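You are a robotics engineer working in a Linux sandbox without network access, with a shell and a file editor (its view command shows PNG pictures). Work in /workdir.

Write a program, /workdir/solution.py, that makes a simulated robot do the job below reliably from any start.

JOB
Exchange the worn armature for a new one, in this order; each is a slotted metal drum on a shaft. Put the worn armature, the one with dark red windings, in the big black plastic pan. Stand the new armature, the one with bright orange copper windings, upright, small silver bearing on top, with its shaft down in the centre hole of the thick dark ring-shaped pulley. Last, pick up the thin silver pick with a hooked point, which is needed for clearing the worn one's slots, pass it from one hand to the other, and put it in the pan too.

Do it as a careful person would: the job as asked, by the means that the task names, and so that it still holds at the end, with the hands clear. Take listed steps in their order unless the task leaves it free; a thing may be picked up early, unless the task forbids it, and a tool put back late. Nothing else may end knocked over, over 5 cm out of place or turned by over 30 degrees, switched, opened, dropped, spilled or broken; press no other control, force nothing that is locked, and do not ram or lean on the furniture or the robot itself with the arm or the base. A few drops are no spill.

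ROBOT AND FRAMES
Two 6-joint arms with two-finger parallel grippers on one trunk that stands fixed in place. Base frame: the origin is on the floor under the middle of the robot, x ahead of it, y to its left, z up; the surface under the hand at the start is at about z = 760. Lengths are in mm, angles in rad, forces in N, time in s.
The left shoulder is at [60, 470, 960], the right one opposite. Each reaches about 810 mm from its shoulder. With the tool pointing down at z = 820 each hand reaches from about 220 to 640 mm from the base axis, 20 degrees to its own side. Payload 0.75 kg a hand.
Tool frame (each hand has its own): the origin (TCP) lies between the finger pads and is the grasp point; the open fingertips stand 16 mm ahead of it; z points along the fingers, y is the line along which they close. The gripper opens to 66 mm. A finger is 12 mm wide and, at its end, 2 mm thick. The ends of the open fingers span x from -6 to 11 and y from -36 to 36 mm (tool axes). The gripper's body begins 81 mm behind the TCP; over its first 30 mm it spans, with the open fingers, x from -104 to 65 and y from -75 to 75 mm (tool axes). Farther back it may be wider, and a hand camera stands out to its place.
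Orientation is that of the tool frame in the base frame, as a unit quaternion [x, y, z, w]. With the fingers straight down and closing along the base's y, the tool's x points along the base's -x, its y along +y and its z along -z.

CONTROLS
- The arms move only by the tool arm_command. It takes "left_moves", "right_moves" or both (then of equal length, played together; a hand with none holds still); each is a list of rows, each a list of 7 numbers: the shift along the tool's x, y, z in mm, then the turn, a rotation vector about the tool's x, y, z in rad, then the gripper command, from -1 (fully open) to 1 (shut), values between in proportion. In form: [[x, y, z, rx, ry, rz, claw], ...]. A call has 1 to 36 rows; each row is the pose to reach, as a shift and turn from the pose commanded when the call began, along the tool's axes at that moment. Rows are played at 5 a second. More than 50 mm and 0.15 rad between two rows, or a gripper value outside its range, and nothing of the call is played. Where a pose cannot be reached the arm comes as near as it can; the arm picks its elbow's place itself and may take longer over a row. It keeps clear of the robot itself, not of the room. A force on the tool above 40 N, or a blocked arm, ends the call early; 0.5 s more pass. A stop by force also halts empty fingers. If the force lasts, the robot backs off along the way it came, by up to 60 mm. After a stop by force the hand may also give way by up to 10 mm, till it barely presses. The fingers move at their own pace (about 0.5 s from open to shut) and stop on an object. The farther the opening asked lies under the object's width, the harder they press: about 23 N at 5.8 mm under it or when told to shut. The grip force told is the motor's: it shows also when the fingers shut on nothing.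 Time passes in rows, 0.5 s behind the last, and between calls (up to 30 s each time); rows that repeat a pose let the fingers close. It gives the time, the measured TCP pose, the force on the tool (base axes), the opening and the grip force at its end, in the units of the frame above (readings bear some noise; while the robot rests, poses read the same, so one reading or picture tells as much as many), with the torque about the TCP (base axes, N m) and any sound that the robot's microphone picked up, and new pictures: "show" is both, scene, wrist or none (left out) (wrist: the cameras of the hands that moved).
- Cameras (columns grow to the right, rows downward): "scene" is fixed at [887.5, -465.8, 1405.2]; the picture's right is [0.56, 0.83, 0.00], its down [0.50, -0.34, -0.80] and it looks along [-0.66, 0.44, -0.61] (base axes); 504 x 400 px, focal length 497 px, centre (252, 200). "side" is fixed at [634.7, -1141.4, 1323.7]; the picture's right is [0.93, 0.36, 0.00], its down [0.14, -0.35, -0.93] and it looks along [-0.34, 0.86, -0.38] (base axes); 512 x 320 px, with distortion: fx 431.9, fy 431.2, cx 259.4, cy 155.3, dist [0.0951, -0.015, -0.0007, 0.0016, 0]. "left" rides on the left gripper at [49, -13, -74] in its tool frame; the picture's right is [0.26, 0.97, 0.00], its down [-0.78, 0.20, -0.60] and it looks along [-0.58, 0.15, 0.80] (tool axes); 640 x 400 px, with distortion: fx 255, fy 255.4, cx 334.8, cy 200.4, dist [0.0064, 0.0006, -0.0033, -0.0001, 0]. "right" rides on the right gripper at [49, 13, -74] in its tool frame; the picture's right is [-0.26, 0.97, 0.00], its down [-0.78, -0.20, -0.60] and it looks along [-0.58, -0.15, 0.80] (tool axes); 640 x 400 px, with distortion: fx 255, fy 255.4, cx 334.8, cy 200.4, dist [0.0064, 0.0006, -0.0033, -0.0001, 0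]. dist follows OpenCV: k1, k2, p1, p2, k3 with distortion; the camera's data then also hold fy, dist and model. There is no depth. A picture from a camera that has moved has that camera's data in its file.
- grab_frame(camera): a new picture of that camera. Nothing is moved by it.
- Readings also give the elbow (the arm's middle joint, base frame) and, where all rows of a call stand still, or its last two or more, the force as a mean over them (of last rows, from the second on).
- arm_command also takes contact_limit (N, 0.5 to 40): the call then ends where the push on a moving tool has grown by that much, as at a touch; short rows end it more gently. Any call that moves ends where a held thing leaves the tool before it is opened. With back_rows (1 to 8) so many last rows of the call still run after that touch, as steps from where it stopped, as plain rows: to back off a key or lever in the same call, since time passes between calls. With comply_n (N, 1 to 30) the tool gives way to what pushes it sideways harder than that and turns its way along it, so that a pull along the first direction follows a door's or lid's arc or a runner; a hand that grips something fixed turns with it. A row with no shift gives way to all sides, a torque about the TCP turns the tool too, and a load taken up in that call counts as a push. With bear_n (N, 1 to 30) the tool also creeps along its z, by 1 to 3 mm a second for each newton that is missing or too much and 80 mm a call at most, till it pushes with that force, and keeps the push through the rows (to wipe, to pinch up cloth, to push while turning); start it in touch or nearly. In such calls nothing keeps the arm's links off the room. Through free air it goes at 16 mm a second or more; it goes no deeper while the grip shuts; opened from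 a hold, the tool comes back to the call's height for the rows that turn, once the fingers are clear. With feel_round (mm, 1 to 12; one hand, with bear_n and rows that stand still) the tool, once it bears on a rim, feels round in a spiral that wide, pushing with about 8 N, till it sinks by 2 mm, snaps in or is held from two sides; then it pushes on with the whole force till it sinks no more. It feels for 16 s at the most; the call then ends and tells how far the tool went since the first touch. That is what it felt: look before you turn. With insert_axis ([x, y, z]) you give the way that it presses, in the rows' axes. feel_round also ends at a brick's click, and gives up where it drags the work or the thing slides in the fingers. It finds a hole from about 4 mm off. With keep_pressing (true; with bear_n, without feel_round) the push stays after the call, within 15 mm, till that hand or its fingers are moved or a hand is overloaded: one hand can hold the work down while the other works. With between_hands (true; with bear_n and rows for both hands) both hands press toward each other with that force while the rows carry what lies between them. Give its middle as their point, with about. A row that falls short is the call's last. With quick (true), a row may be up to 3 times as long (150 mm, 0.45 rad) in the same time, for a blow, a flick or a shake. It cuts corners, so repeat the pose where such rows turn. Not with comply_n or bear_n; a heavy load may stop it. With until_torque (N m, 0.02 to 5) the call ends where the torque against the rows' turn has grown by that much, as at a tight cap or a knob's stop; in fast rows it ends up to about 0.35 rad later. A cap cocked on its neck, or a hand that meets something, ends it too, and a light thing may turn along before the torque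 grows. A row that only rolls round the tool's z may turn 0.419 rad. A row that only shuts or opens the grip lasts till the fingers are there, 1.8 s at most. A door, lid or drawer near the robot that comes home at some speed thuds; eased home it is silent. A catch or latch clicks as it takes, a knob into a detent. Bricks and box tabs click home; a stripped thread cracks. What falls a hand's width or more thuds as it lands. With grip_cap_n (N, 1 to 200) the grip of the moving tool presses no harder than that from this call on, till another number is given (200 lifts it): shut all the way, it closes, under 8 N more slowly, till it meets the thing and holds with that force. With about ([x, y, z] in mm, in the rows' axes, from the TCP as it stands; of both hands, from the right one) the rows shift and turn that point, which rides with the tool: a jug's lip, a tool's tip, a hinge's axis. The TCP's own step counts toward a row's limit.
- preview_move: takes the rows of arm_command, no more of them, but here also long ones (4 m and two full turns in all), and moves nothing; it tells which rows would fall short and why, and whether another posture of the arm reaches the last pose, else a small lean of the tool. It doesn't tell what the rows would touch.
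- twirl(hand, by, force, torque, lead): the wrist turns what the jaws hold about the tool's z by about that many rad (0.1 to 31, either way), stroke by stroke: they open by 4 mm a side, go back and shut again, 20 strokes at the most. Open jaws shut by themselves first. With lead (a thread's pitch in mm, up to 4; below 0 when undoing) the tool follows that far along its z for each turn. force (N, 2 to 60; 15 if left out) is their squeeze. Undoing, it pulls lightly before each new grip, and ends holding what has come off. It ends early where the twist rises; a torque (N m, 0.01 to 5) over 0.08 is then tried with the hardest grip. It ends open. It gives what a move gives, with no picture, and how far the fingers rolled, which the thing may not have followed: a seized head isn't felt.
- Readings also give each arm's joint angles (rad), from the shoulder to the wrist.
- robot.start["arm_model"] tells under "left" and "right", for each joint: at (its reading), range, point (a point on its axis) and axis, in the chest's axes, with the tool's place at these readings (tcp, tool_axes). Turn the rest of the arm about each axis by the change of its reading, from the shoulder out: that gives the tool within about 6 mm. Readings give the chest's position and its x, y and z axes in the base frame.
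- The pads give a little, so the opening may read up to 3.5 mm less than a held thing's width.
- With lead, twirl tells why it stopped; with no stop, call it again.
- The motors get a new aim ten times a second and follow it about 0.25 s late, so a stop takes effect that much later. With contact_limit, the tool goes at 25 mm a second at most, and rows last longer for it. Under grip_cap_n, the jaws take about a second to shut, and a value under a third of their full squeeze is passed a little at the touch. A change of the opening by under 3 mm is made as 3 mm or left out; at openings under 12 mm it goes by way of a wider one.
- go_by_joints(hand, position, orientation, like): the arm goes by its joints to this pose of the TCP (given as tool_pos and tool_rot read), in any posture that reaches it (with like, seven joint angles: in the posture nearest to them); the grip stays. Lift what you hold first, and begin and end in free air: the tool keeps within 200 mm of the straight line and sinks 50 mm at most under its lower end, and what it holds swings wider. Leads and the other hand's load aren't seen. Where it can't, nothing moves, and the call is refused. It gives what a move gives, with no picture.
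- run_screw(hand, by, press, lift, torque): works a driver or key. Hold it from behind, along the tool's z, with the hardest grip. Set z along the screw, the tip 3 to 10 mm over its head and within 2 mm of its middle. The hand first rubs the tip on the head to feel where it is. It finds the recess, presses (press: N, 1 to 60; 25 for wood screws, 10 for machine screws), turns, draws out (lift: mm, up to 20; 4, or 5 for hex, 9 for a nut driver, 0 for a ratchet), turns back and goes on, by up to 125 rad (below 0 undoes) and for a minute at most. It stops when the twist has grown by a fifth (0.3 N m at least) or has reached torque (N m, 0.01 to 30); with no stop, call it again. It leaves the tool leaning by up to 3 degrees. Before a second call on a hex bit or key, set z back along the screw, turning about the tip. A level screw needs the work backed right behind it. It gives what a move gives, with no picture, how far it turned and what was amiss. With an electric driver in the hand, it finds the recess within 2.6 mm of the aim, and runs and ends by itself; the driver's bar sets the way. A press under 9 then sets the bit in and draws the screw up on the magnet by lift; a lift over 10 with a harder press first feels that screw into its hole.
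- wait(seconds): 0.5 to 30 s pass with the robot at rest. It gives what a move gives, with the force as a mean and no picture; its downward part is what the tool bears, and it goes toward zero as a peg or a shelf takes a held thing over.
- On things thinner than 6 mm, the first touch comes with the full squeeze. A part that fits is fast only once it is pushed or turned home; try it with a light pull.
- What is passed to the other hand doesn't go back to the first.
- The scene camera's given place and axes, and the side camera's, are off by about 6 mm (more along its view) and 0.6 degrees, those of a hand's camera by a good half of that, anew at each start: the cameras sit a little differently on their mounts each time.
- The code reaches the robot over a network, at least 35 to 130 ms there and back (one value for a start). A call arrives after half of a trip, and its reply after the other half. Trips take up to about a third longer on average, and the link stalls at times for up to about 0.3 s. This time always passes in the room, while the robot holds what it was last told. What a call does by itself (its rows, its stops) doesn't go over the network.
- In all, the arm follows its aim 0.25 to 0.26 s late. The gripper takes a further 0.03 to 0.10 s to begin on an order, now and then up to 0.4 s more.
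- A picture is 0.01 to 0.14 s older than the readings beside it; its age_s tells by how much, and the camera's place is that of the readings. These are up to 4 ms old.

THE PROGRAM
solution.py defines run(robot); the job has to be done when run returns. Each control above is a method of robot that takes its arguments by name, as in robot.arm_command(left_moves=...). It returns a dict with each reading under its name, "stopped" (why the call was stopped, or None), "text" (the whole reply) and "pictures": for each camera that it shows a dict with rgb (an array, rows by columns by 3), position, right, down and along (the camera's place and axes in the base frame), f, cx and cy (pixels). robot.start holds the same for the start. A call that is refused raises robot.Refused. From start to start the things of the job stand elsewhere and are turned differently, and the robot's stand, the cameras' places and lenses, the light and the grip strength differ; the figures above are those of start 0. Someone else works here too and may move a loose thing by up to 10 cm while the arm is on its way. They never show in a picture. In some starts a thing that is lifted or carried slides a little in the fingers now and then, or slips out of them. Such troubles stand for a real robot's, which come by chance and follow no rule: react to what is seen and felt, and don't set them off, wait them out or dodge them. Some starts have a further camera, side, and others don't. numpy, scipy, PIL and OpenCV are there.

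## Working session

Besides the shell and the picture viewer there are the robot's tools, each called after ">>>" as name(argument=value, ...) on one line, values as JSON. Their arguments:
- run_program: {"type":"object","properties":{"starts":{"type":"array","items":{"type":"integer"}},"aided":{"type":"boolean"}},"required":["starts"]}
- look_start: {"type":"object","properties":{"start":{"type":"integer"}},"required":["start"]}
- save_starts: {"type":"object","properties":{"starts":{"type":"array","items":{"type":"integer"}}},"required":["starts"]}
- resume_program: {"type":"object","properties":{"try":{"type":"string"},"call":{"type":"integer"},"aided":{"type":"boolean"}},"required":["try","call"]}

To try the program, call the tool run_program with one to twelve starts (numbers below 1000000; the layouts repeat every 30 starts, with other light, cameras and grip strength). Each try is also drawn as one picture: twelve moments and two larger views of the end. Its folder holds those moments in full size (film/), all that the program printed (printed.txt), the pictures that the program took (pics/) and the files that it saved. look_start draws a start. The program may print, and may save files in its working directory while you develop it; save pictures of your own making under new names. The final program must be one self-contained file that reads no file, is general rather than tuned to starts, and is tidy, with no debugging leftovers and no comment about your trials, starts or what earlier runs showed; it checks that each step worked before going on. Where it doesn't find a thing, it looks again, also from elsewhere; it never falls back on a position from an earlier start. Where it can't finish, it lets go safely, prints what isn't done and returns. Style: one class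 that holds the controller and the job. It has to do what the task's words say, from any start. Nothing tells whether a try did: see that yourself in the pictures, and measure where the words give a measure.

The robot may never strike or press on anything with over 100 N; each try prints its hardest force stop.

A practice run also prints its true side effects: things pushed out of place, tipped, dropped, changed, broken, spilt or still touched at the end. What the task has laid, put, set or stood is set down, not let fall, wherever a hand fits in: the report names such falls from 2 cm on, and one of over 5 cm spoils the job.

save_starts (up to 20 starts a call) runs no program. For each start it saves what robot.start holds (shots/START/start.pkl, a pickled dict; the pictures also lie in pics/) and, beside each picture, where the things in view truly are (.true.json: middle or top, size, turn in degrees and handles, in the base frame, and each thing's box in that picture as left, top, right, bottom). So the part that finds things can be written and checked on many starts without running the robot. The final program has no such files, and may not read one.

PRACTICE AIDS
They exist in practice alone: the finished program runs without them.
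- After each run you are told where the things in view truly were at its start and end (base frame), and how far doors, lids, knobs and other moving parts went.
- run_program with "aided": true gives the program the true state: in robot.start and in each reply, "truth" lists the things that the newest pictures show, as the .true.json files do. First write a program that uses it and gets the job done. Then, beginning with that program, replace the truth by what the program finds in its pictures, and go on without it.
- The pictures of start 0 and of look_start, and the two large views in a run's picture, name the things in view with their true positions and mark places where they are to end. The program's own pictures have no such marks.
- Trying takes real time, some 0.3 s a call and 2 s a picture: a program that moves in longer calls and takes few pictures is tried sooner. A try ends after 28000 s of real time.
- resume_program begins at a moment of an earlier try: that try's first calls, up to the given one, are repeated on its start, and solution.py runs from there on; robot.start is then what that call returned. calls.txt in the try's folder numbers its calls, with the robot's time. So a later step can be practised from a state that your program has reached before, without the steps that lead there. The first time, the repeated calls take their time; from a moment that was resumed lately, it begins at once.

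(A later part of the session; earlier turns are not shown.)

```bash
cd /workdir/dev; cat job.py
```

```text
    def approach(self, arm, name, hold, stages, gap):
        """Close in on a hold, looking again at each stage; False if the thing is no longer where it was."""
        for distance in stages:
            before, goal = self.things[name], backed(compose(self.things[name], hold), distance)
            if distance == stages[0]:
                self.travel(arm, goal, gap=gap)
            else:
                self.settle(arm, goal)
            hidden = distance == 0
            if not (self.spot(arm, name) or hidden) or displaced(before, self.things[name]):
                self.move(arm, backed(self.pose(arm), 30))
                return False
        return True

    # Armatures

    def plan_hold(self, arm, name):
        """Cost and choice of an end of the armature to pinch, with the tool's pose in the armature's frame."""
        thing, holds, options = self.things[name], [], []
        if tilt_of(thing[0]) < 0.35:
            for pitch in np.arange(-0.1, 0.85, 0.1):
                later = min(self.plan_seat(arm, invert(pinch(NECK, 0, pitch)), (0,))[0], 5) if name == 'new' else 0
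                holds += [(later + (pitch - 0.15) ** 2, NECK, pinch(NECK, heading(thing[1] - arm.shoulder) + turn, pitch))
                          for turn in np.arange(-1.5, 1.6, 0.25)]
        else:
            for end, extra in ((NECK, 0), (STUB, 3 if name == 'new' else 0.3)):
                for spin, turn, pitch in product((0, np.pi), np.arange(-0.6, 0.61, 0.2), np.linspace(-end.slant, end.slant, 37)):
                    hold = pinch(end, spin + turn, pitch, 3.5 * abs(np.sin(pitch)))
                    lean = tilt_of(-thing[0] @ hold[0])
                    if lean < 1:
                        holds.append((extra + 3 * max(abs(pitch) + 0.3 - end.slant, 0) + 3 * turn ** 2 + 2 * lean ** 2, end, hold))
        for cost, end, hold in holds:
            pose = compose(thing, hold)
            cost += self.strain(arm, self.hoisted(name, end, pose[0], 60))
            if cost < np.inf:
                cost += self.hand_cost(arm, pose, end.gap, [name]) + self.hand_cost(arm, backed(pose, 75), end.gap)
                options.append((cost, (end, hold)))
        return cheapest(options)

    def hoisted(self, name, end, R, height):
        """Tool pose at which an armature hangs by this end at some height over where it rests."""
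        floor = outline(name, self.things[name])[:, 2].min()
        return R, np.r_[self.middle(name)[:2], floor + end.length + height] - R @ PINCH

    def measure_held(self, arm):
        """Update how the armature hangs in the hand; False if it has left the fingers or cannot be made out."""
        cam, model, spread = self.own_view(arm), MODELS[arm.held], (3, 1.5, 3, 0.03, 0.1, 0.03)
        fits = [fit(cam, model, *arm.grasp, spread)]
        if fits[0].support < 0.46 or evidence(fits[0]) < 70:
            for angle, (across, down) in product(np.arange(-1.7, 1.71, 0.1), ((0, 0), (-4, 0), (4, 0), (0, 6), (0, 12), (0, 19))):
                R = rot(SIDEWAYS * (angle + np.pi))
                guess = compose((R, PINCH + R @ [across, 0, -down]), invert(arm.end.frame))
                fits.append(fit(cam, model, *guess, spread, (5, 3, 2, 2, 1.5)))
        best = max(fits, key=evidence)
        if evidence(best) > 18:
            R, p = compose((best.R, best.p), arm.end.frame)
            arm.grasp = compose(squared((swing(UP, R[:, 2] * [1, 0.5, 1]), p)), invert(arm.end.frame))
        else:
            self.reply = self.robot.wait(seconds=0.5)
        return self.holding(arm) and evidence(best) > 18

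    def take_armature(self, arm, name):
        """Pick up an armature so that it hangs from the fingers; a lying one swings upright in a light grip."""
        _, plan = self.plan_hold(arm, name)
        if plan is None:
            raise RuntimeError(f'the {LABELS[name]} lies where no hand can take it')
        end, hold = plan
        if not self.approach(arm, name, hold, (80, 35, 0), end.gap):
            return False
        self.settle(arm, compose(self.things[name], hold))
        self.grip(arm, end.width + 10, end.width + 4, end.width, 0, 0)
        if abs(self.opening(arm) - end.width) > 6:
            self.let_go(arm, max(end.gap, self.opening(arm) + 14))
            return False
        lying, lifted = tilt_of(self.things[name][0]) > 0.35, self.hoisted(name, end, self.pose(arm)[0], 25)
        arm.held, arm.end, arm.grasp = name, end, compose(invert(self.pose(arm)), self.things.pop(name))
        if lying:
            self.squeeze(arm, LOOSE)
        self.move(arm, lifted, speed=10)
        if lying:
            self.squeeze(arm, FIRM)
        return self.holding(arm) and self.measure_held(arm)

    def fetch(self, name, usual):
        """Take an armature with the hand that suits it best; that hand, or None if it did not work."""
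        arm = min(self.arms, key=lambda arm: self.plan_hold(arm, name)[0] + 2.5 * (arm is not usual))
        if arm is not usual:
            self.survey(arm, name)
            self.locate(arm, name)
        return arm if self.take_armature(arm, name) else None

    def bring_over(self, arm, name, plan, height):
        """Carry the held thing over its planned place, following the pan or pulley if that has been moved."""
        for _ in range(3):
            _, poses = plan()
            if not poses or not self.carry(arm, raised(poses[0], height)):
                return None
            if not self.shifted(name):
                break
            self.locate(arm, name)
            if not self.holding(arm):
                return None
        if arm.held in ARMATURES and not self.measure_held(arm):
            return None
        _, poses = plan()
        return poses if poses and self.carry(arm, raised(poses[0], height)) else None

    def plan_laying(self, arm, places, tilt, later=lambda pose: 0):
        """Cost and tool poses that set the hanging armature down and tip it over; last, the armature's own pose."""
        tilts, options, here = np.linspace(0.28, tilt, 5), [], self.pose(arm)
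        points = outline(arm.held, invert(arm.end.frame))
        heights = np.array([-(points @ rot(SIDEWAYS * t)[2]).min() for t in tilts])
        runs = cumulative_trapezoid(heights, tilts, initial=0)
        runs += (arm.end.length - 55) * np.sin(tilt) - runs[-1]
        hang = squared(compose(arm.grasp, arm.end.frame))
        for place, yaw, side in product(places, np.arange(24) * np.pi / 12, (1, -1)):
            frame = rot(UP * yaw)
            ends = [(frame @ rot(SIDEWAYS * side * tilts[k]), place + frame[:, 0] * side * runs[k] + UP * heights[k]) for k in (0, -1)]
            R = ends[0][0] @ hang[0].T
            if -R[:, 2] @ ends[1][0][:, 2] < np.cos(arm.end.slant):
                continue
            poses = [(R, place + frame[:, 0] * side * run + UP * height - R @ hang[1]) for run, height in zip(runs, heights)]
            cost = self.strain(arm, raised(poses[0], 80)) + 0.3 * tilt_of(-R) ** 2
            cost += np.linalg.norm(rotvec(here[0].T @ R)) / 5 + np.linalg.norm((poses[0][1] - here[1])[:2]) / 250
            options.append((cost, poses, [compose(end, invert(arm.end.frame)) for end in ends]))
        best = np.inf, None
        for cost, poses, (first, last) in sorted(options, key=lambda option: option[0]):
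            if cost >= best[0]:
                break
            room = min(self.clearance(outline(arm.held, pose)) for pose in (first, last))
            cost += (max(16 - room, 0) / 5) ** 2 + self.hand_cost(arm, poses[0], 26) + self.hand_cost(arm, poses[-1], 44)
            if room > 0 and cost < best[0]:
                best = cheapest([best, (cost + later(laid(*last)), [*poses, laid(*last)])])
        return best

    def lay_armature(self, arm, plan):
        *poses, resting_pose = plan
        self.touch_down(arm, poses[0], 7)
        if self.holding(arm):
            self.move(arm, *poses[1:-1], raised(poses[-1], -3), speed=10, touching=True)
            arm.grasp = compose(invert(poses[-1]), resting_pose)
            self.let_go(arm, arm.end.gap)

    def put_aside(self, arm):
        """Lay what a hand holds on the bench, so that it is easy to take again."""
        def retake(pose):
            taker = self.right if arm.held == 'worn' else arm
            holds = [compose(pose, pinch(NECK, spin, pitch)) for spin, pitch in ((0, 1.15), (np.pi, -1.15))]
            return min(self.hand_cost(taker, hold, 44) + self.strain(taker, raised(hold, 90)) for hold in holds)

        if arm.held == 'pick':
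            _, plan = self.plan_pick_place(arm, [place for place in self.bench_places() if place[1] > -50])
        else:
            _, plan = self.plan_laying(arm, self.bench_places(), np.pi / 2 if arm.end is STUB else NECK.rest, retake)
        if plan and self.carry(arm, raised(plan[0], 30)):
            (self.lay_pick if arm.held == 'pick' else self.lay_armature)(arm, plan)
        elif self.holding(arm):
            drop = outline(arm.held, compose(self.pose(arm), arm.grasp))[:, 2].min() - BENCH
            self.touch_down(arm, raised(self.pose(arm), -drop), 5)
            self.let_go(arm, 44)

    def worn_binned(self):
        self.locate(self.right, 'pan')
        self.locate(self.right, 'worn')
        return self.in_pan(self.middle('worn'))

    def bin_worn(self):
        def plan():
            R, p = self.things['pan']
            return self.plan_laying(arm, [np.r_[p[:2] + R[:2, 0] * x, PAN_FLOOR] for x in (-45, -30, 30, 45)], arm.end.rest)

        arm = self.right
        if self.fetch('worn', arm) is arm and (poses := self.bring_over(arm, 'pan', plan, 82)):
            self.lay_armature(arm, poses)

    def plan_seat(self, arm, grasp, slants=(0, -0.1, 0.1, -0.2, 0.2)):
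        """Cost and tool pose that put the new armature's shaft in the pulley's hole."""
        place, options = self.things['pulley'][1] + UP * 20, []
        for slant, turn in product(slants, np.arange(-1.2, 1.3, 0.15)):
            R = rot(UP * (heading(place - arm.shoulder) + turn)) @ rot(SIDEWAYS * slant)
            tool = compose((R, place - R[:, 2] * 17), invert(squared(grasp)))
            options.append((self.hand_cost(arm, tool, 44) + self.strain(arm, raised(tool, 60)) + 30 * slant ** 2, [tool]))
        return cheapest(options)

    def rehang(self, arm):
        """Tip the hand until the armature, swinging in the pinch, sits at an angle that suits the pulley."""
        least, wanted = cheapest([(self.plan_seat(arm, invert(pinch(NECK, 0, pitch)), (0,))[0] + (pitch - 0.15) ** 2, pitch)
                                  for pitch in np.arange(-0.1, 0.85, 0.1)])
        for beyond in (0.4, 0.6):
            if wanted is None or self.plan_seat(arm, arm.grasp)[0] < least + 1.5:
                break
            pitch = wanted + beyond * np.sign(wanted - pitch_of(arm.grasp[0][:, 2]))
            R, p = self.pose(arm)
            turned_to = [leaning(heading(p - arm.shoulder) + turn, pitch) for turn in np.arange(-1.2, 1.3, 0.3)]
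            poses = [(Q, p + (R - Q) @ PINCH) for Q in turned_to]
            _, pose = cheapest([(self.hand_cost(arm, pose, 26) + np.linalg.norm(rotvec(R.T @ pose[0])) / 2, pose) for pose in poses])
            if pose is None:
                break
            self.move(arm, pose, speed=18)
            self.squeeze(arm, LOOSE)
            self.squeeze(arm, FIRM)
            if not (self.holding(arm) and self.measure_held(arm)):
                return False
        return True

    def lower_into_pulley(self, arm, R):
        """Lower the shaft into the hole; False, with the armature lifted again, if it meets something on the way."""
        def goal():
            return R, self.things['pulley'][1] + UP * 20 - R @ (arm.grasp[1] + 17 * arm.grasp[0][:, 2])

        self.settle(arm, raised(goal(), 48))
        if not (self.holding(arm) and self.measure_held(arm)):
            return False
        self.settle(arm, raised(goal(), 44))
        self.move(arm, raised(goal(), 17), speed=6, touching=True)
        if self.pose(arm)[1][2] > goal()[1][2] + 26:
            self.move(arm, raised(goal(), 58), speed=12)
            return False
        self.touch_down(arm, goal(), 8)
        return self.holding(arm)

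    def new_seated(self):
        cam = self.locate(self.left, 'new')
        R, p = self.things['new']
        if tilt_of(R) > 0.2 or p[2] > BENCH + 20:
            return False
        blank(cam, MODELS['new'], R, p, 0)
        around = (render(cam, MODELS['pulley'], R, p) > 0) & (cam.free > 0)
        return around.any() and np.maximum(cam.looks['black'], cam.looks['plate'])[around].mean() > 0.55

    def seat_new(self):
        arm = self.fetch('new', self.left)
        if not (arm and arm.end is NECK and self.rehang(arm)):
            return
        for _ in range(3):
            poses = self.bring_over(arm, 'pulley', lambda: self.plan_seat(arm, arm.grasp), 58)
            if poses and self.lower_into_pulley(arm, poses[0][0]):
                self.let_go(arm, 44)
            if not (poses and self.holding(arm)):
                return
            self.locate(arm, 'pulley')
            if not self.holding(arm):
                return

    # The pick

    def plan_pinch(self, arm):
        """Cost and tool pose, in the pick's frame, that take one end of its handle and leave the other free."""
        tips, options = np.vstack([part[:4] for part, _ in fingers(9)]) - [3, 0, 16], []
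        for (yaw, along), pitch, roll in product(((0, 14), (np.pi, -14)), np.arange(-0.6, 0.65, 0.1), np.arange(-0.42, 0.43, 0.07)):
            R = leaning(yaw, pitch, roll)
            hold = R, [along, 0, 0] + R @ [-3, 0, (-3.5 - (tips @ R[2]).min()) / R[2, 2] - 16]
            pose = compose(self.things['pick'], hold)
            cost = self.hand_cost(arm, pose, 22, ['pick']) + self.hand_cost(arm, backed(pose, 70), 22)
            options.append((cost + 2 * pitch ** 2 + 8 * roll ** 2, hold))
        return cheapest(options)

    def take_pick(self, arm):
        _, hold = self.plan_pinch(arm)
        if hold is None:
            raise RuntimeError('the pick lies where the hand cannot take it')
        if not self.approach(arm, 'pick', hold, (80, 25), 26):
            return False
        self.touch_down(arm, compose(self.things['pick'], hold), 3, 17)
        self.ease(arm)
        self.grip(arm, 9, 0, 0)
        if not 3 < self.opening(arm) < 10:
            self.let_go(arm, 26)
            return False
        arm.held, arm.grasp = 'pick', invert(hold)
        del self.things['pick']
        self.move(arm, backed(self.pose(arm), 50), speed=14)
        return self.holding(arm)

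    def offered(self, giver):
        """Frame, in the giver's tool frame, of the free part of the pick's handle."""
        R, p = giver.grasp
        along = R[:, 0] * np.sign(R[0, 0])
        across = np.cross(along, SIDEWAYS)
        return np.c_[along, np.cross(across, along), across], p + along * max(14, 21 - (p - PINCH) @ along)

    def plan_meeting(self, giver, taker):
        """Cost and choice of the giver's pose, with the pick level, and the taker's pose in the offered frame."""
        options = []
        for x, y, z, lean in product((305, 270), (-60, 0, 60), (900, 930, 960, 990), (1.0, 1.15, 1.3)):
            place, Q = (leaning(0, 0, -lean), np.array([x, y, z], float)), leaning(0, 0, 1.85 - lean)
            give, take = compose(place, invert(self.offered(giver))), (Q, place[1] - Q @ [3, 0, 7])
            cost = self.hand_cost(giver, give, 8) + self.hand_cost(taker, take, 30) + self.strain(taker, backed(take, 70))
            options.append((cost + (z - 900) / 200 + (305 - x) / 70 + (lean - 1.15) ** 2, (give, compose(invert(place), take))))
        return cheapest(options)

    def measure_offered(self, giver, taker):
        """Update how the pick sits in the giver's fingers from the taker's picture."""
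        cam, (R, p) = self.view(taker), self.pose(giver)
        cam.R, cam.p = cam.R @ R, (cam.p - p) @ R
        blank(cam, fingers(self.opening(giver)), np.eye(3), np.zeros(3), 4)
        fits = []
        for angle, along, deep in product(np.arange(-0.4, 0.41, 0.1), range(-16, 17, 4), (-3, 0, 3)):
            Q, q = pivoted(giver.grasp, angle)
            fits.append(fit(cam, PICK, Q, q + Q[:, 0] * along + UP * deep, (4, 1.5, 3, 0.02, 0.08, 0.03), (4, 2, 1.5)))
        best = max(fits, key=lambda found: evidence(found, 0.3))
        if best.support > 0.42 and len(best.found) > 40:
            giver.grasp = best.R, best.p

    def pass_pick(self, giver, taker):
        def take():
            return compose(compose(self.pose(giver), self.offered(giver)), hold)

        _, plan = self.plan_meeting(giver, taker)
        if plan is None:
            return False
        give, hold = plan
        self.travel(giver, give, 930)
        if self.holding(giver):
            self.travel(taker, backed(take(), 70), 1000, gap=30)
        if self.holding(giver):
            self.settle(taker, backed(take(), 30))
            self.measure_offered(giver, taker)
            self.settle(taker, backed(take(), 22))
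            self.settle(taker, take())
            self.grip(taker, 18, 9, 0, 0)
            self.passed = 1.5 < self.opening(taker) < 10
            if self.passed:
                taker.held, taker.grasp = 'pick', compose(invert(take()), compose(self.pose(giver), giver.grasp))
                giver.held = None
            self.let_go(*((giver, 26) if self.passed else (taker, 30)))
        self.park(giver if self.passed else taker)
        return self.passed

    def plan_pick_place(self, arm, places):
        """Cost and tool pose that lay the pick level, with its middle on one of these places."""
        along = arm.grasp[0][:, 0] * np.sign(arm.grasp[0][0, 0])
        rod, here, options = outline('pick', arm.grasp), self.pose(arm), []
        for place, yaw in product(places, np.arange(-6, 7) * np.pi / 12):
            R = leaning(yaw, np.clip(np.arctan2(along[2], along[0]), -0.5, 0.5))
            lowest = (np.vstack([rod + UP * 3.5, FINGER[:2]]) @ R[2]).min()
            pose = R, np.r_[(place - R @ rod.mean(axis=0))[:2], place[2] - lowest]
            room = self.clearance(np.vstack([rod @ R.T + pose[1] + UP * height for height in range(0, 70, 12)]))
            if room > 4:
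                cost = (max(25 - room, 0) / 12) ** 2 + np.linalg.norm((pose[1] - here[1])[:2]) / 400
                options.append((cost + self.hand_cost(arm, pose, 20), [pose]))
        return cheapest(options)

    def lay_pick(self, arm, plan):
        self.touch_down(arm, plan[0], 3)
        if self.holding(arm):
            self.let_go(arm, 18)

    def pick_binned(self):
        if not self.passed or self.holding(self.right):
            return False
        R, p = self.things['pan']
        for place, yaw in ((self.middle('pick'), 0), (p, 0.7), (p, -0.7)):
            if self.in_pan(place, 60):
                cam = self.look_at(self.right, place, 260, yaw)
                self.spot(self.right, 'worn', cam)
                blank(cam, MODELS['worn'], *self.things['worn'])
                cam.free &= render(cam, [(rounded(187, 127, 22, PAN_FLOOR - BENCH), 'black')], R, p)
                if find_pick(cam, p[:2] - 100, p[:2] + 100, in_pan=True)[0] > 0.45:
                    return True
        return False

    def bin_pick(self):
        def plan():
            R, p = self.things['pan']
            grid = level_grid([-75, -45], [75, 45], 15, PAN_FLOOR - BENCH).reshape(-1, 3)
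            return self.plan_pick_place(self.right, grid @ R.T + p)

        arm = self.right if self.passed else self.left
        if not self.holding(arm):
            self.locate(arm, 'pick')
            if arm is self.left and self.plan_pinch(arm)[1] is None:
                self.locate(self.right, 'pick')
                self.take_pick(self.right)
                return
            if not self.take_pick(arm):
                return
        if not self.passed:
            for _ in range(2):
                if self.pass_pick(self.left, self.right) or not self.holding(self.left):
                    break
        if self.holding(self.right) and (poses := self.bring_over(self.right, 'pan', plan, 85)):
            self.lay_pick(self.right, poses)

    # The job

    def achieve(self, done, attempt):
        """Try a step until a fresh look shows it done; a hand that is left holding something lays it down."""
        for _ in range(8):
            if done():
                return
            attempt()
            self.empty_hands()
        if not done():
            raise RuntimeError('it did not work in eight attempts')

    def empty_hands(self):
        for arm in self.arms:
            if self.holding(arm):
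                self.put_aside(arm)

    def run(self):
        left_to_do = ['putting the worn armature in the pan', 'standing the new armature in the pulley',
                      'passing the pick from hand to hand and putting it in the pan']
        try:
            self.overview('worn', 'new', 'pulley', 'pan')
            for arm in self.arms:
                self.calibrate_camera(arm)
            self.survey(self.right, 'worn')
            self.tools_from = self.things['pulley'][1][0] + 85
            self.overview('pick')
            self.achieve(self.worn_binned, self.bin_worn)
            del left_to_do[0]
            self.survey(self.left, 'new')
            self.achieve(self.new_seated, self.seat_new)
            del left_to_do[0]
            self.achieve(self.pick_binned, self.bin_pick)
            left_to_do = ['making sure that both armatures are still in their places']
            self.achieve(self.worn_binned, self.bin_worn)
            self.achieve(self.new_seated, self.seat_new)
            print('Done.')
        except (RuntimeError, self.robot.Refused) as trouble:
            print(f'Stopped: {trouble}. Not done: {"; ".join(left_to_do)}.')
        try:
            self.empty_hands()
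            for arm in self.arms:
                self.park(arm)
        except self.robot.Refused as trouble:
            print(f'The hands could not be cleared: {trouble}')
```

```bash
cd /workdir/dev; cat probe.py x_events.py; cat arm.py; cat dig.py sh.py build.sh; ls /workdir /workdir/tries 2>/dev/null | head -80
```

```text
import pickle as _pk
_fit_log=[]; _last=[None]
class Probe(Exchange):
    def __init__(s, robot):
        s.out=open('trace.txt','w'); s.truth={}; s.n=0; s.k=0
        s.note(robot.start)
        class R:
            start=robot.start; Refused=robot.Refused
            def __getattr__(_,name):
                def call(**kw):
                    s.n+=1; r=getattr(robot,name)(**kw); s.note(r); s.raw=r
                    if r.get('stopped') or 'out of reach' in r['text']: s.log('STOP',name,str(r.get('stopped') or r['text'].split('\n')[-1])[:100])
                    return r
                return call
        super().__init__(R())
    def note(s,r):
        for t in r.get('truth') or []: s.truth[t['name']]=t
    def log(s,*a):
        with np.printoptions(precision=1,suppress=True,linewidth=200):
            print('[%d t%.0f]'%(s.n,s.reply['t']),*[('%.2f'%x if isinstance(x,float) else x) for x in a],file=s.out,flush=True)
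    def tr(s,name):
        t=s.truth.get({'worn':'armature','new':'new armature','pulley':'pulley','pan':'drain pan','pick':'hook pick'}[name])
        return 'true %s tilt %s yaw %s'%(np.int32(t['centre']),t['tilt'],t['yaw']) if t else ''
    def move(s,arm,*g,**k):
        q0=s.joints(arm); ok=super().move(arm,*g,**k); R,p=s.pose(arm)
        lag=(inverse(arm,*arm.aim)-inverse(arm,*s.reading(arm)))*1e3
        _,_,ax,pt=forward(arm,s.joints(arm))
        with open('lags.txt','a') as f: print(arm.name,arm.held,int(ok),*inverse(arm,*s.reading(arm)),*lag,*s.reply[arm.name+'_ft_force'],*s.reply[arm.name+'_ft_torque'],file=f)
        s.log(' move',arm.name[0],np.int32(g[-1][1]),'err',p-g[-1][1],'%.1f'%np.degrees(np.linalg.norm(rotvec(R@g[-1][0].T))),'F',np.int32(s.reply[arm.name+'_ft_force']),'gap',s.opening(arm),'bend',float(s.joints(arm)[2]),'' if ok else 'HALTED')
        return ok
    def grip(s,arm,*g,**k):
        ok=super().grip(arm,*g,**k); s.log(' grip',arm.name[0],np.int32(g),'F',np.int32(s.reply[arm.name+'_ft_force']),'gap',s.opening(arm),s.reply[arm.name+'_grasp_force'],'' if ok else 'HALTED'); return ok
    def squeeze(s,arm,f):
        super().squeeze(arm,f); s.log(' squeeze',f,'gap',s.opening(arm),s.reply[arm.name+'_grasp_force'])
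    def own_view(s,arm):
        c=super().own_view(arm); s.cam=c; pic=dict(s.raw['pictures'][arm.name]); pic['rgb']=cv2.imencode('.png',pic['rgb'])[1]; W=compose(s.pose(arm),arm.mount)
        _pk.dump(dict(pic=pic,R=W[0].T,p=W[1],free=np.packbits(c.free),things=s.things,truth=s.truth,tool=s.pose(arm),mount=arm.mount,held=arm.held,grasp=getattr(arm,'grasp',None),gap=s.opening(arm),
            other=[(s.pose(a),s.opening(a),getattr(a,'grasp',None)) for a in (s.left,s.right) if a is not arm][0]),open('cam%03d.pkl'%s.n,'wb'))
        return c
    def shot(s,cam,name,pose,text=''):
        im=cam.rgb.copy()
        if pose is not None:
            if name=='pick':
                for a,b in (([25.5,0,0],[-25.5,0,0]),([-25.5,-5,0],[-25.5,5,0]),([-50,0,0],[-56,0,0])): cv2.line(im,*[tuple(np.int32(project(cam,pose[0]@x+pose[1])+.5)) for x in (a,b)],(0,255,255))
            else: im[cv2.Canny(render(cam,MODELS[name] if isinstance(name,str) else name,*pose)*25,5,5)>0]=(0,255,255)
        cv2.putText(im,'%d %s'%(s.n,text),(3,im.shape[0]-8),0,0.8,(255,255,0),2)
        s.k+=1; cv2.imwrite('shot%03d.jpg'%s.k,im[...,::-1])
    def spot(s,arm,name,cam=None):
        _fit_log.clear(); cam=cam or s.view(arm); ok=super().spot(arm,name,cam); t=s.things.get(name)
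        s.log('spot#%d'%(s.k+1),arm.name[0],name,ok,t and s.middle(name),t and 'tilt %d az %d'%(np.degrees(tilt_of(t[0])),np.degrees(heading(t[0][:,0] if tilt_of(t[0])<0.3 else t[0][:,2]))),' '.join(_fit_log),s.tr(name),'off',np.degrees(s.state[arm.slot]))
        s.shot(cam,name,t,'%s %s'%(name,ok)); return ok
    def measure_held(s,arm):
        _fit_log.clear(); _sup.clear(); nm=arm.held; ok=super().measure_held(arm); _fit_log.append('s%.2f>%.2f'%(_sup[0],max(_sup))); R,p=compose(arm.grasp,arm.end.frame); ax=R[:,2]; W=compose(s.pose(arm),arm.grasp)
        s.log('HELD#%d'%(s.k+1),ok,'neck',p,'pitch %.0f roll %.1f'%(np.degrees(np.arctan2(-ax[0],-ax[2])),np.degrees(np.arcsin(ax[1]))),'c',W[1]+55*W[0][:,2],'tilt %.0f'%np.degrees(tilt_of(W[0])),' '.join(_fit_log),s.tr(nm))
        s.shot(s.cam,nm,arm.grasp,'held %s'%ok); return ok
    def measure_offered(s,g,t):
        _sup.clear(); b=g.grasp; super().measure_offered(g,t); s.log('OFFER#%d'%(s.k+1),g.grasp[1]-b[1],np.degrees(rotvec(g.grasp[0]@b[0].T)),'s%.2f'%max(_sup),g.grasp is not b); s.shot(s.cam,PICK,g.grasp,'offer')
    def shifted(s,name):
        _sup.clear(); _fit_log.clear(); r=super().shifted(name); s.log('NOTE shifted' if r else 'unshifted',name,'s%.2f'%_sup[0] if _sup else '',*_fit_log,s.tr(name)); return r
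    def pick_binned(s):
        _fit_log.clear(); r=super().pick_binned()
        if s.passed: s.log('pick_binned#%d'%(s.k+1),r,*_fit_log,s.tr('pick')); s.shot(s.cam,'pick',_last[0],'binned %s'%r)
        return r
def _wrap(name):
    f=getattr(Exchange,name)
    def g(s,*a,**k):
        s.log('>>',name,*[x.name if hasattr(x,'name') else x for x in a if isinstance(x,str) or hasattr(x,'name')]); r=f(s,*a,**k)
        if isinstance(r,(bool,np.bool_)): s.log('<<',name,('yes' if r else 'no') if name in ('worn_binned','new_seated') else r)
        return r
    setattr(Probe,name,g)
for _n in [n for n in vars(Exchange) if n.split('_')[0] in ('bin','seat','take','pass','lay','carry','touch','let','overview','survey','locate','put','rehang','draw','lower','worn','new','bring')and n!='new_arm']: _wrap(_n)
_refine,_find_pick=refine,find_pick
def refine(*a,**k):
    f=_refine(*a,**k); _fit_log.append('(s%.2f w%.2f)'%(f.support,f.worth) if f else '(-)'); return f
def find_pick(*a,**k):
    f=_find_pick(*a,**k); _last[0]=f[1]; _fit_log.append('(%.2f)'%f[0]); return f
_sup=[]; _fit=fit
def fit(*a,**k):
    f=_fit(*a,**k); _sup.append(f.support); return f
_follow=follow_pick
def follow_pick(*a,**k):
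    f=_follow(*a,**k); _fit_log.append('(f%.2f)'%f[0]); return f
def run(robot):
    p=Probe(robot)
    try: globals().get('experiment',Probe.run)(p)
    except Exception as e:
        import traceback; p.log(traceback.format_exc()); print('CRASH',repr(e))
_P=Probe
class Probe(_P):
    fired=None
    def once(s,key):
        s.fired=s.fired or set()
        if key in s.fired: return False
        s.fired.add(key); s.log('EVENT',key); return True
    def measure_offered(s,g,t):
        if s.rng.random()<2 and s.once('left loses pick'):
            s.grip(g,20,20); s.grip(g,0,0)
        return super().measure_offered(g,t)
    def bring_over(s,arm,name,plan,height):
        if arm.held=='pick' and s.once('right loses pick'):
            R,p=s.pose(arm); s.move(arm,(R,p+[s.rng.uniform(0,50),-s.rng.uniform(0,90),0])); s.grip(arm,20,20); s.grip(arm,0,0)
        if name=='pulley' and s.mode==0 and s.once('pulley pushed'):
            r=s.right; P=s.things['pulley'][1]; a=s.rng.uniform(-2.0,-1.0) if s.rng.random()<0.5 else s.rng.uniform(2.2,3.6)
            d=np.array([np.cos(a),np.sin(a),0]); tool=leaning(heading(P-r.shoulder),0.35)
            f=P-d*72+UP*22
            s.travel(r,(tool,f-tool@PINCH),gap=0); s.move(r,(tool,f+d*80-tool@PINCH),speed=14); s.move(r,(tool,f+d*70+UP*120-tool@PINCH)); s.park(r)
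        return super().bring_over(arm,name,plan,height)
    def lower_into_pulley(s,arm,R):
        if s.mode==1 and s.once('wrong hole'):
            a=s.rng.uniform(0,6.28); Q,P=s.things['pulley']; s.things['pulley']=Q,P+28*np.array([np.cos(a),np.sin(a),0])
        return super().lower_into_pulley(arm,R)
def experiment(s):
    s.rng=np.random.default_rng(int(abs(s.reply['left_tool_pos'][0])*10)); s.mode=int(s.rng.integers(2)); s.run()
from det import *

ARMATURES = ('worn', 'new')
DOWN = np.diag([-1.0, 1.0, -1.0])
SIDEWAYS = np.array([0.0, 1.0, 0.0])
JOINT_AXES = np.array([UP, SIDEWAYS, SIDEWAYS, UP, SIDEWAYS, UP])
JOINT_LOW = np.array([-2.9, -1.5, 0.45, -2.8, 0.3, -2.8])
JOINT_HIGH = np.array([2.9, 1.36, 2.7, 2.8, 2.05, 2.8])
JOINT_ERROR = np.radians([1.5, 0.7, 0.7, 3.0, 1.5, 3.0])
# What a joint stays behind its aim (rad) after moving back and forward, and the part of it that grows with the lever (mm).
LAG = np.array([[-1, 14, -8, -1, -4, -1], [1, 19, 5, 1, 3, 1]]) * 1e-3
OWN_SAG = np.array([[0, 8.4, 0, 0, 0, 0], [0, 2, 0, 0, 0, 0]]) * 1e-5
LOAD_SAG = np.array([[0, 2.8, 1.5, 3, 2, 0], [0, 1.2, 1, 3, 2, 0]]) * 1e-5


def forward(arm, q):
    """Tool orientation and place for six joint angles, with each joint's axis and a point on it."""
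    R, p, axes, points = np.eye(3), arm.shoulder, [], []
    for axis, angle, length in zip(JOINT_AXES, q, (0, arm.links[0], 0, arm.links[1], 0, arm.links[2])):
        axes.append(R @ axis)
        points.append(p)
        R = R @ rot(axis * angle)
        p = p + R[:, 2] * length
    return R, p, np.array(axes), np.array(points)


def inverse(arm, R, p, straightest=0.1):
    """Joint angles for a tool pose, elbow up; out of reach, the arm is stretched towards it."""
    (upper, fore, hand), wrist = arm.links, p - R[:, 2] * arm.links[2] - arm.shoulder
    bend = np.arccos(np.clip((wrist @ wrist - upper ** 2 - fore ** 2) / (2 * upper * fore), -1, np.cos(straightest)))
    waist = np.arctan2(wrist[1], wrist[0])
    lift = np.arctan2(np.hypot(*wrist[:2]), wrist[2]) - np.arctan2(fore * np.sin(bend), upper + fore * np.cos(bend))
    W = (rot(UP * waist) @ rot(SIDEWAYS * (lift + bend))).T @ R
    return np.array([waist, lift, bend, np.arctan2(W[1, 2], W[0, 2]), np.arccos(np.clip(W[2, 2], -1, 1)),
                     np.arctan2(W[2, 1], -W[2, 0])])


def friction(arm, q):
    """The lags of the joints after moving back and after moving forward."""
    _, p, axes, points = forward(arm, q)
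    return LAG + (OWN_SAG + LOAD_SAG * (arm.held in ARMATURES)) * np.cross(axes, p - points)[:, 2]
import sys,glob,re
import numpy as np
for run in sorted(glob.glob('/workdir/runs/'+sys.argv[1]+'*'),key=lambda r:(r.split('/')[-1][:3],int(r.split('start')[1]))):
    try: L=open(run+'/trace.txt').read().split('\n')
    except FileNotFoundError: continue
    print('==',run.split('/')[-1]); ctx=''; last={}
    for l in L:
        if '>>' in l: ctx=l.split('>>')[1].strip()
        show='STOP' in l or 'False' in l or 'Error' in l or 'Unfinished' in l or 'NOTE' in l
        m=re.search(r'spot#\d+ (\w) (\w+) True \[(.*?)\].*true \[(.*?)\] tilt (\d+)',l)
        if m:
            e,t=np.array(m[3].split(),float),np.array(m[4].split(),float)
            if m[2] in last and np.linalg.norm(last[m[2]]-t)>12 and 'locate' not in ctx: show=True; l+=' MOVED'
            last[m[2]]=t
            if m[2]!='pick' and np.linalg.norm((e-t)[:2])>12 and int(l[1:].split()[0])>12: show=True
        m=re.search(r'HELD#\d+ True neck \[(.*?)\].* s(\S+)>(\S+)',l)
        if m and float(m[2])<0.46: show=True
        if show: print('  ',ctx[:18].ljust(18),re.sub(r'\s+',' ',l.split(' off [')[0])[:190])
import sys
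from common import *
run=sorted(glob.glob('/workdir/runs/'+sys.argv[1]+'*'))[-1]
fs=sorted(glob.glob(run+'/**/shot*.jpg',recursive=True))
sel=[]
for a in sys.argv[2:]:
    if '-' in a[1:]: lo,hi=a.split('-'); sel+=fs[int(lo)-1:int(hi)]
    else: sel.append(fs[int(a)-1 if int(a)>0 else int(a)])
ims=[rd(f) for f in sel or fs]
n=2 if len(ims)<=4 else 3 if len(ims)<=9 else 4
if n>2: ims=[cv2.resize(i,None,fx=2.4/n,fy=2.4/n,interpolation=cv2.INTER_AREA) for i in ims]
save('a',grid(ims,n)); print(run,len(fs))
#!/bin/bash
# usage: build.sh extra files...
cd /workdir/dev
cat vis.py det.py arm.py ctl.py "$@" | grep -v '^from \(vis\|det\|arm\|ctl\) import' > ../solution.py
python -m py_compile ../solution.py
/workdir:
__pycache__
dev
pics
runs
shots
solution.py
start0
view
```

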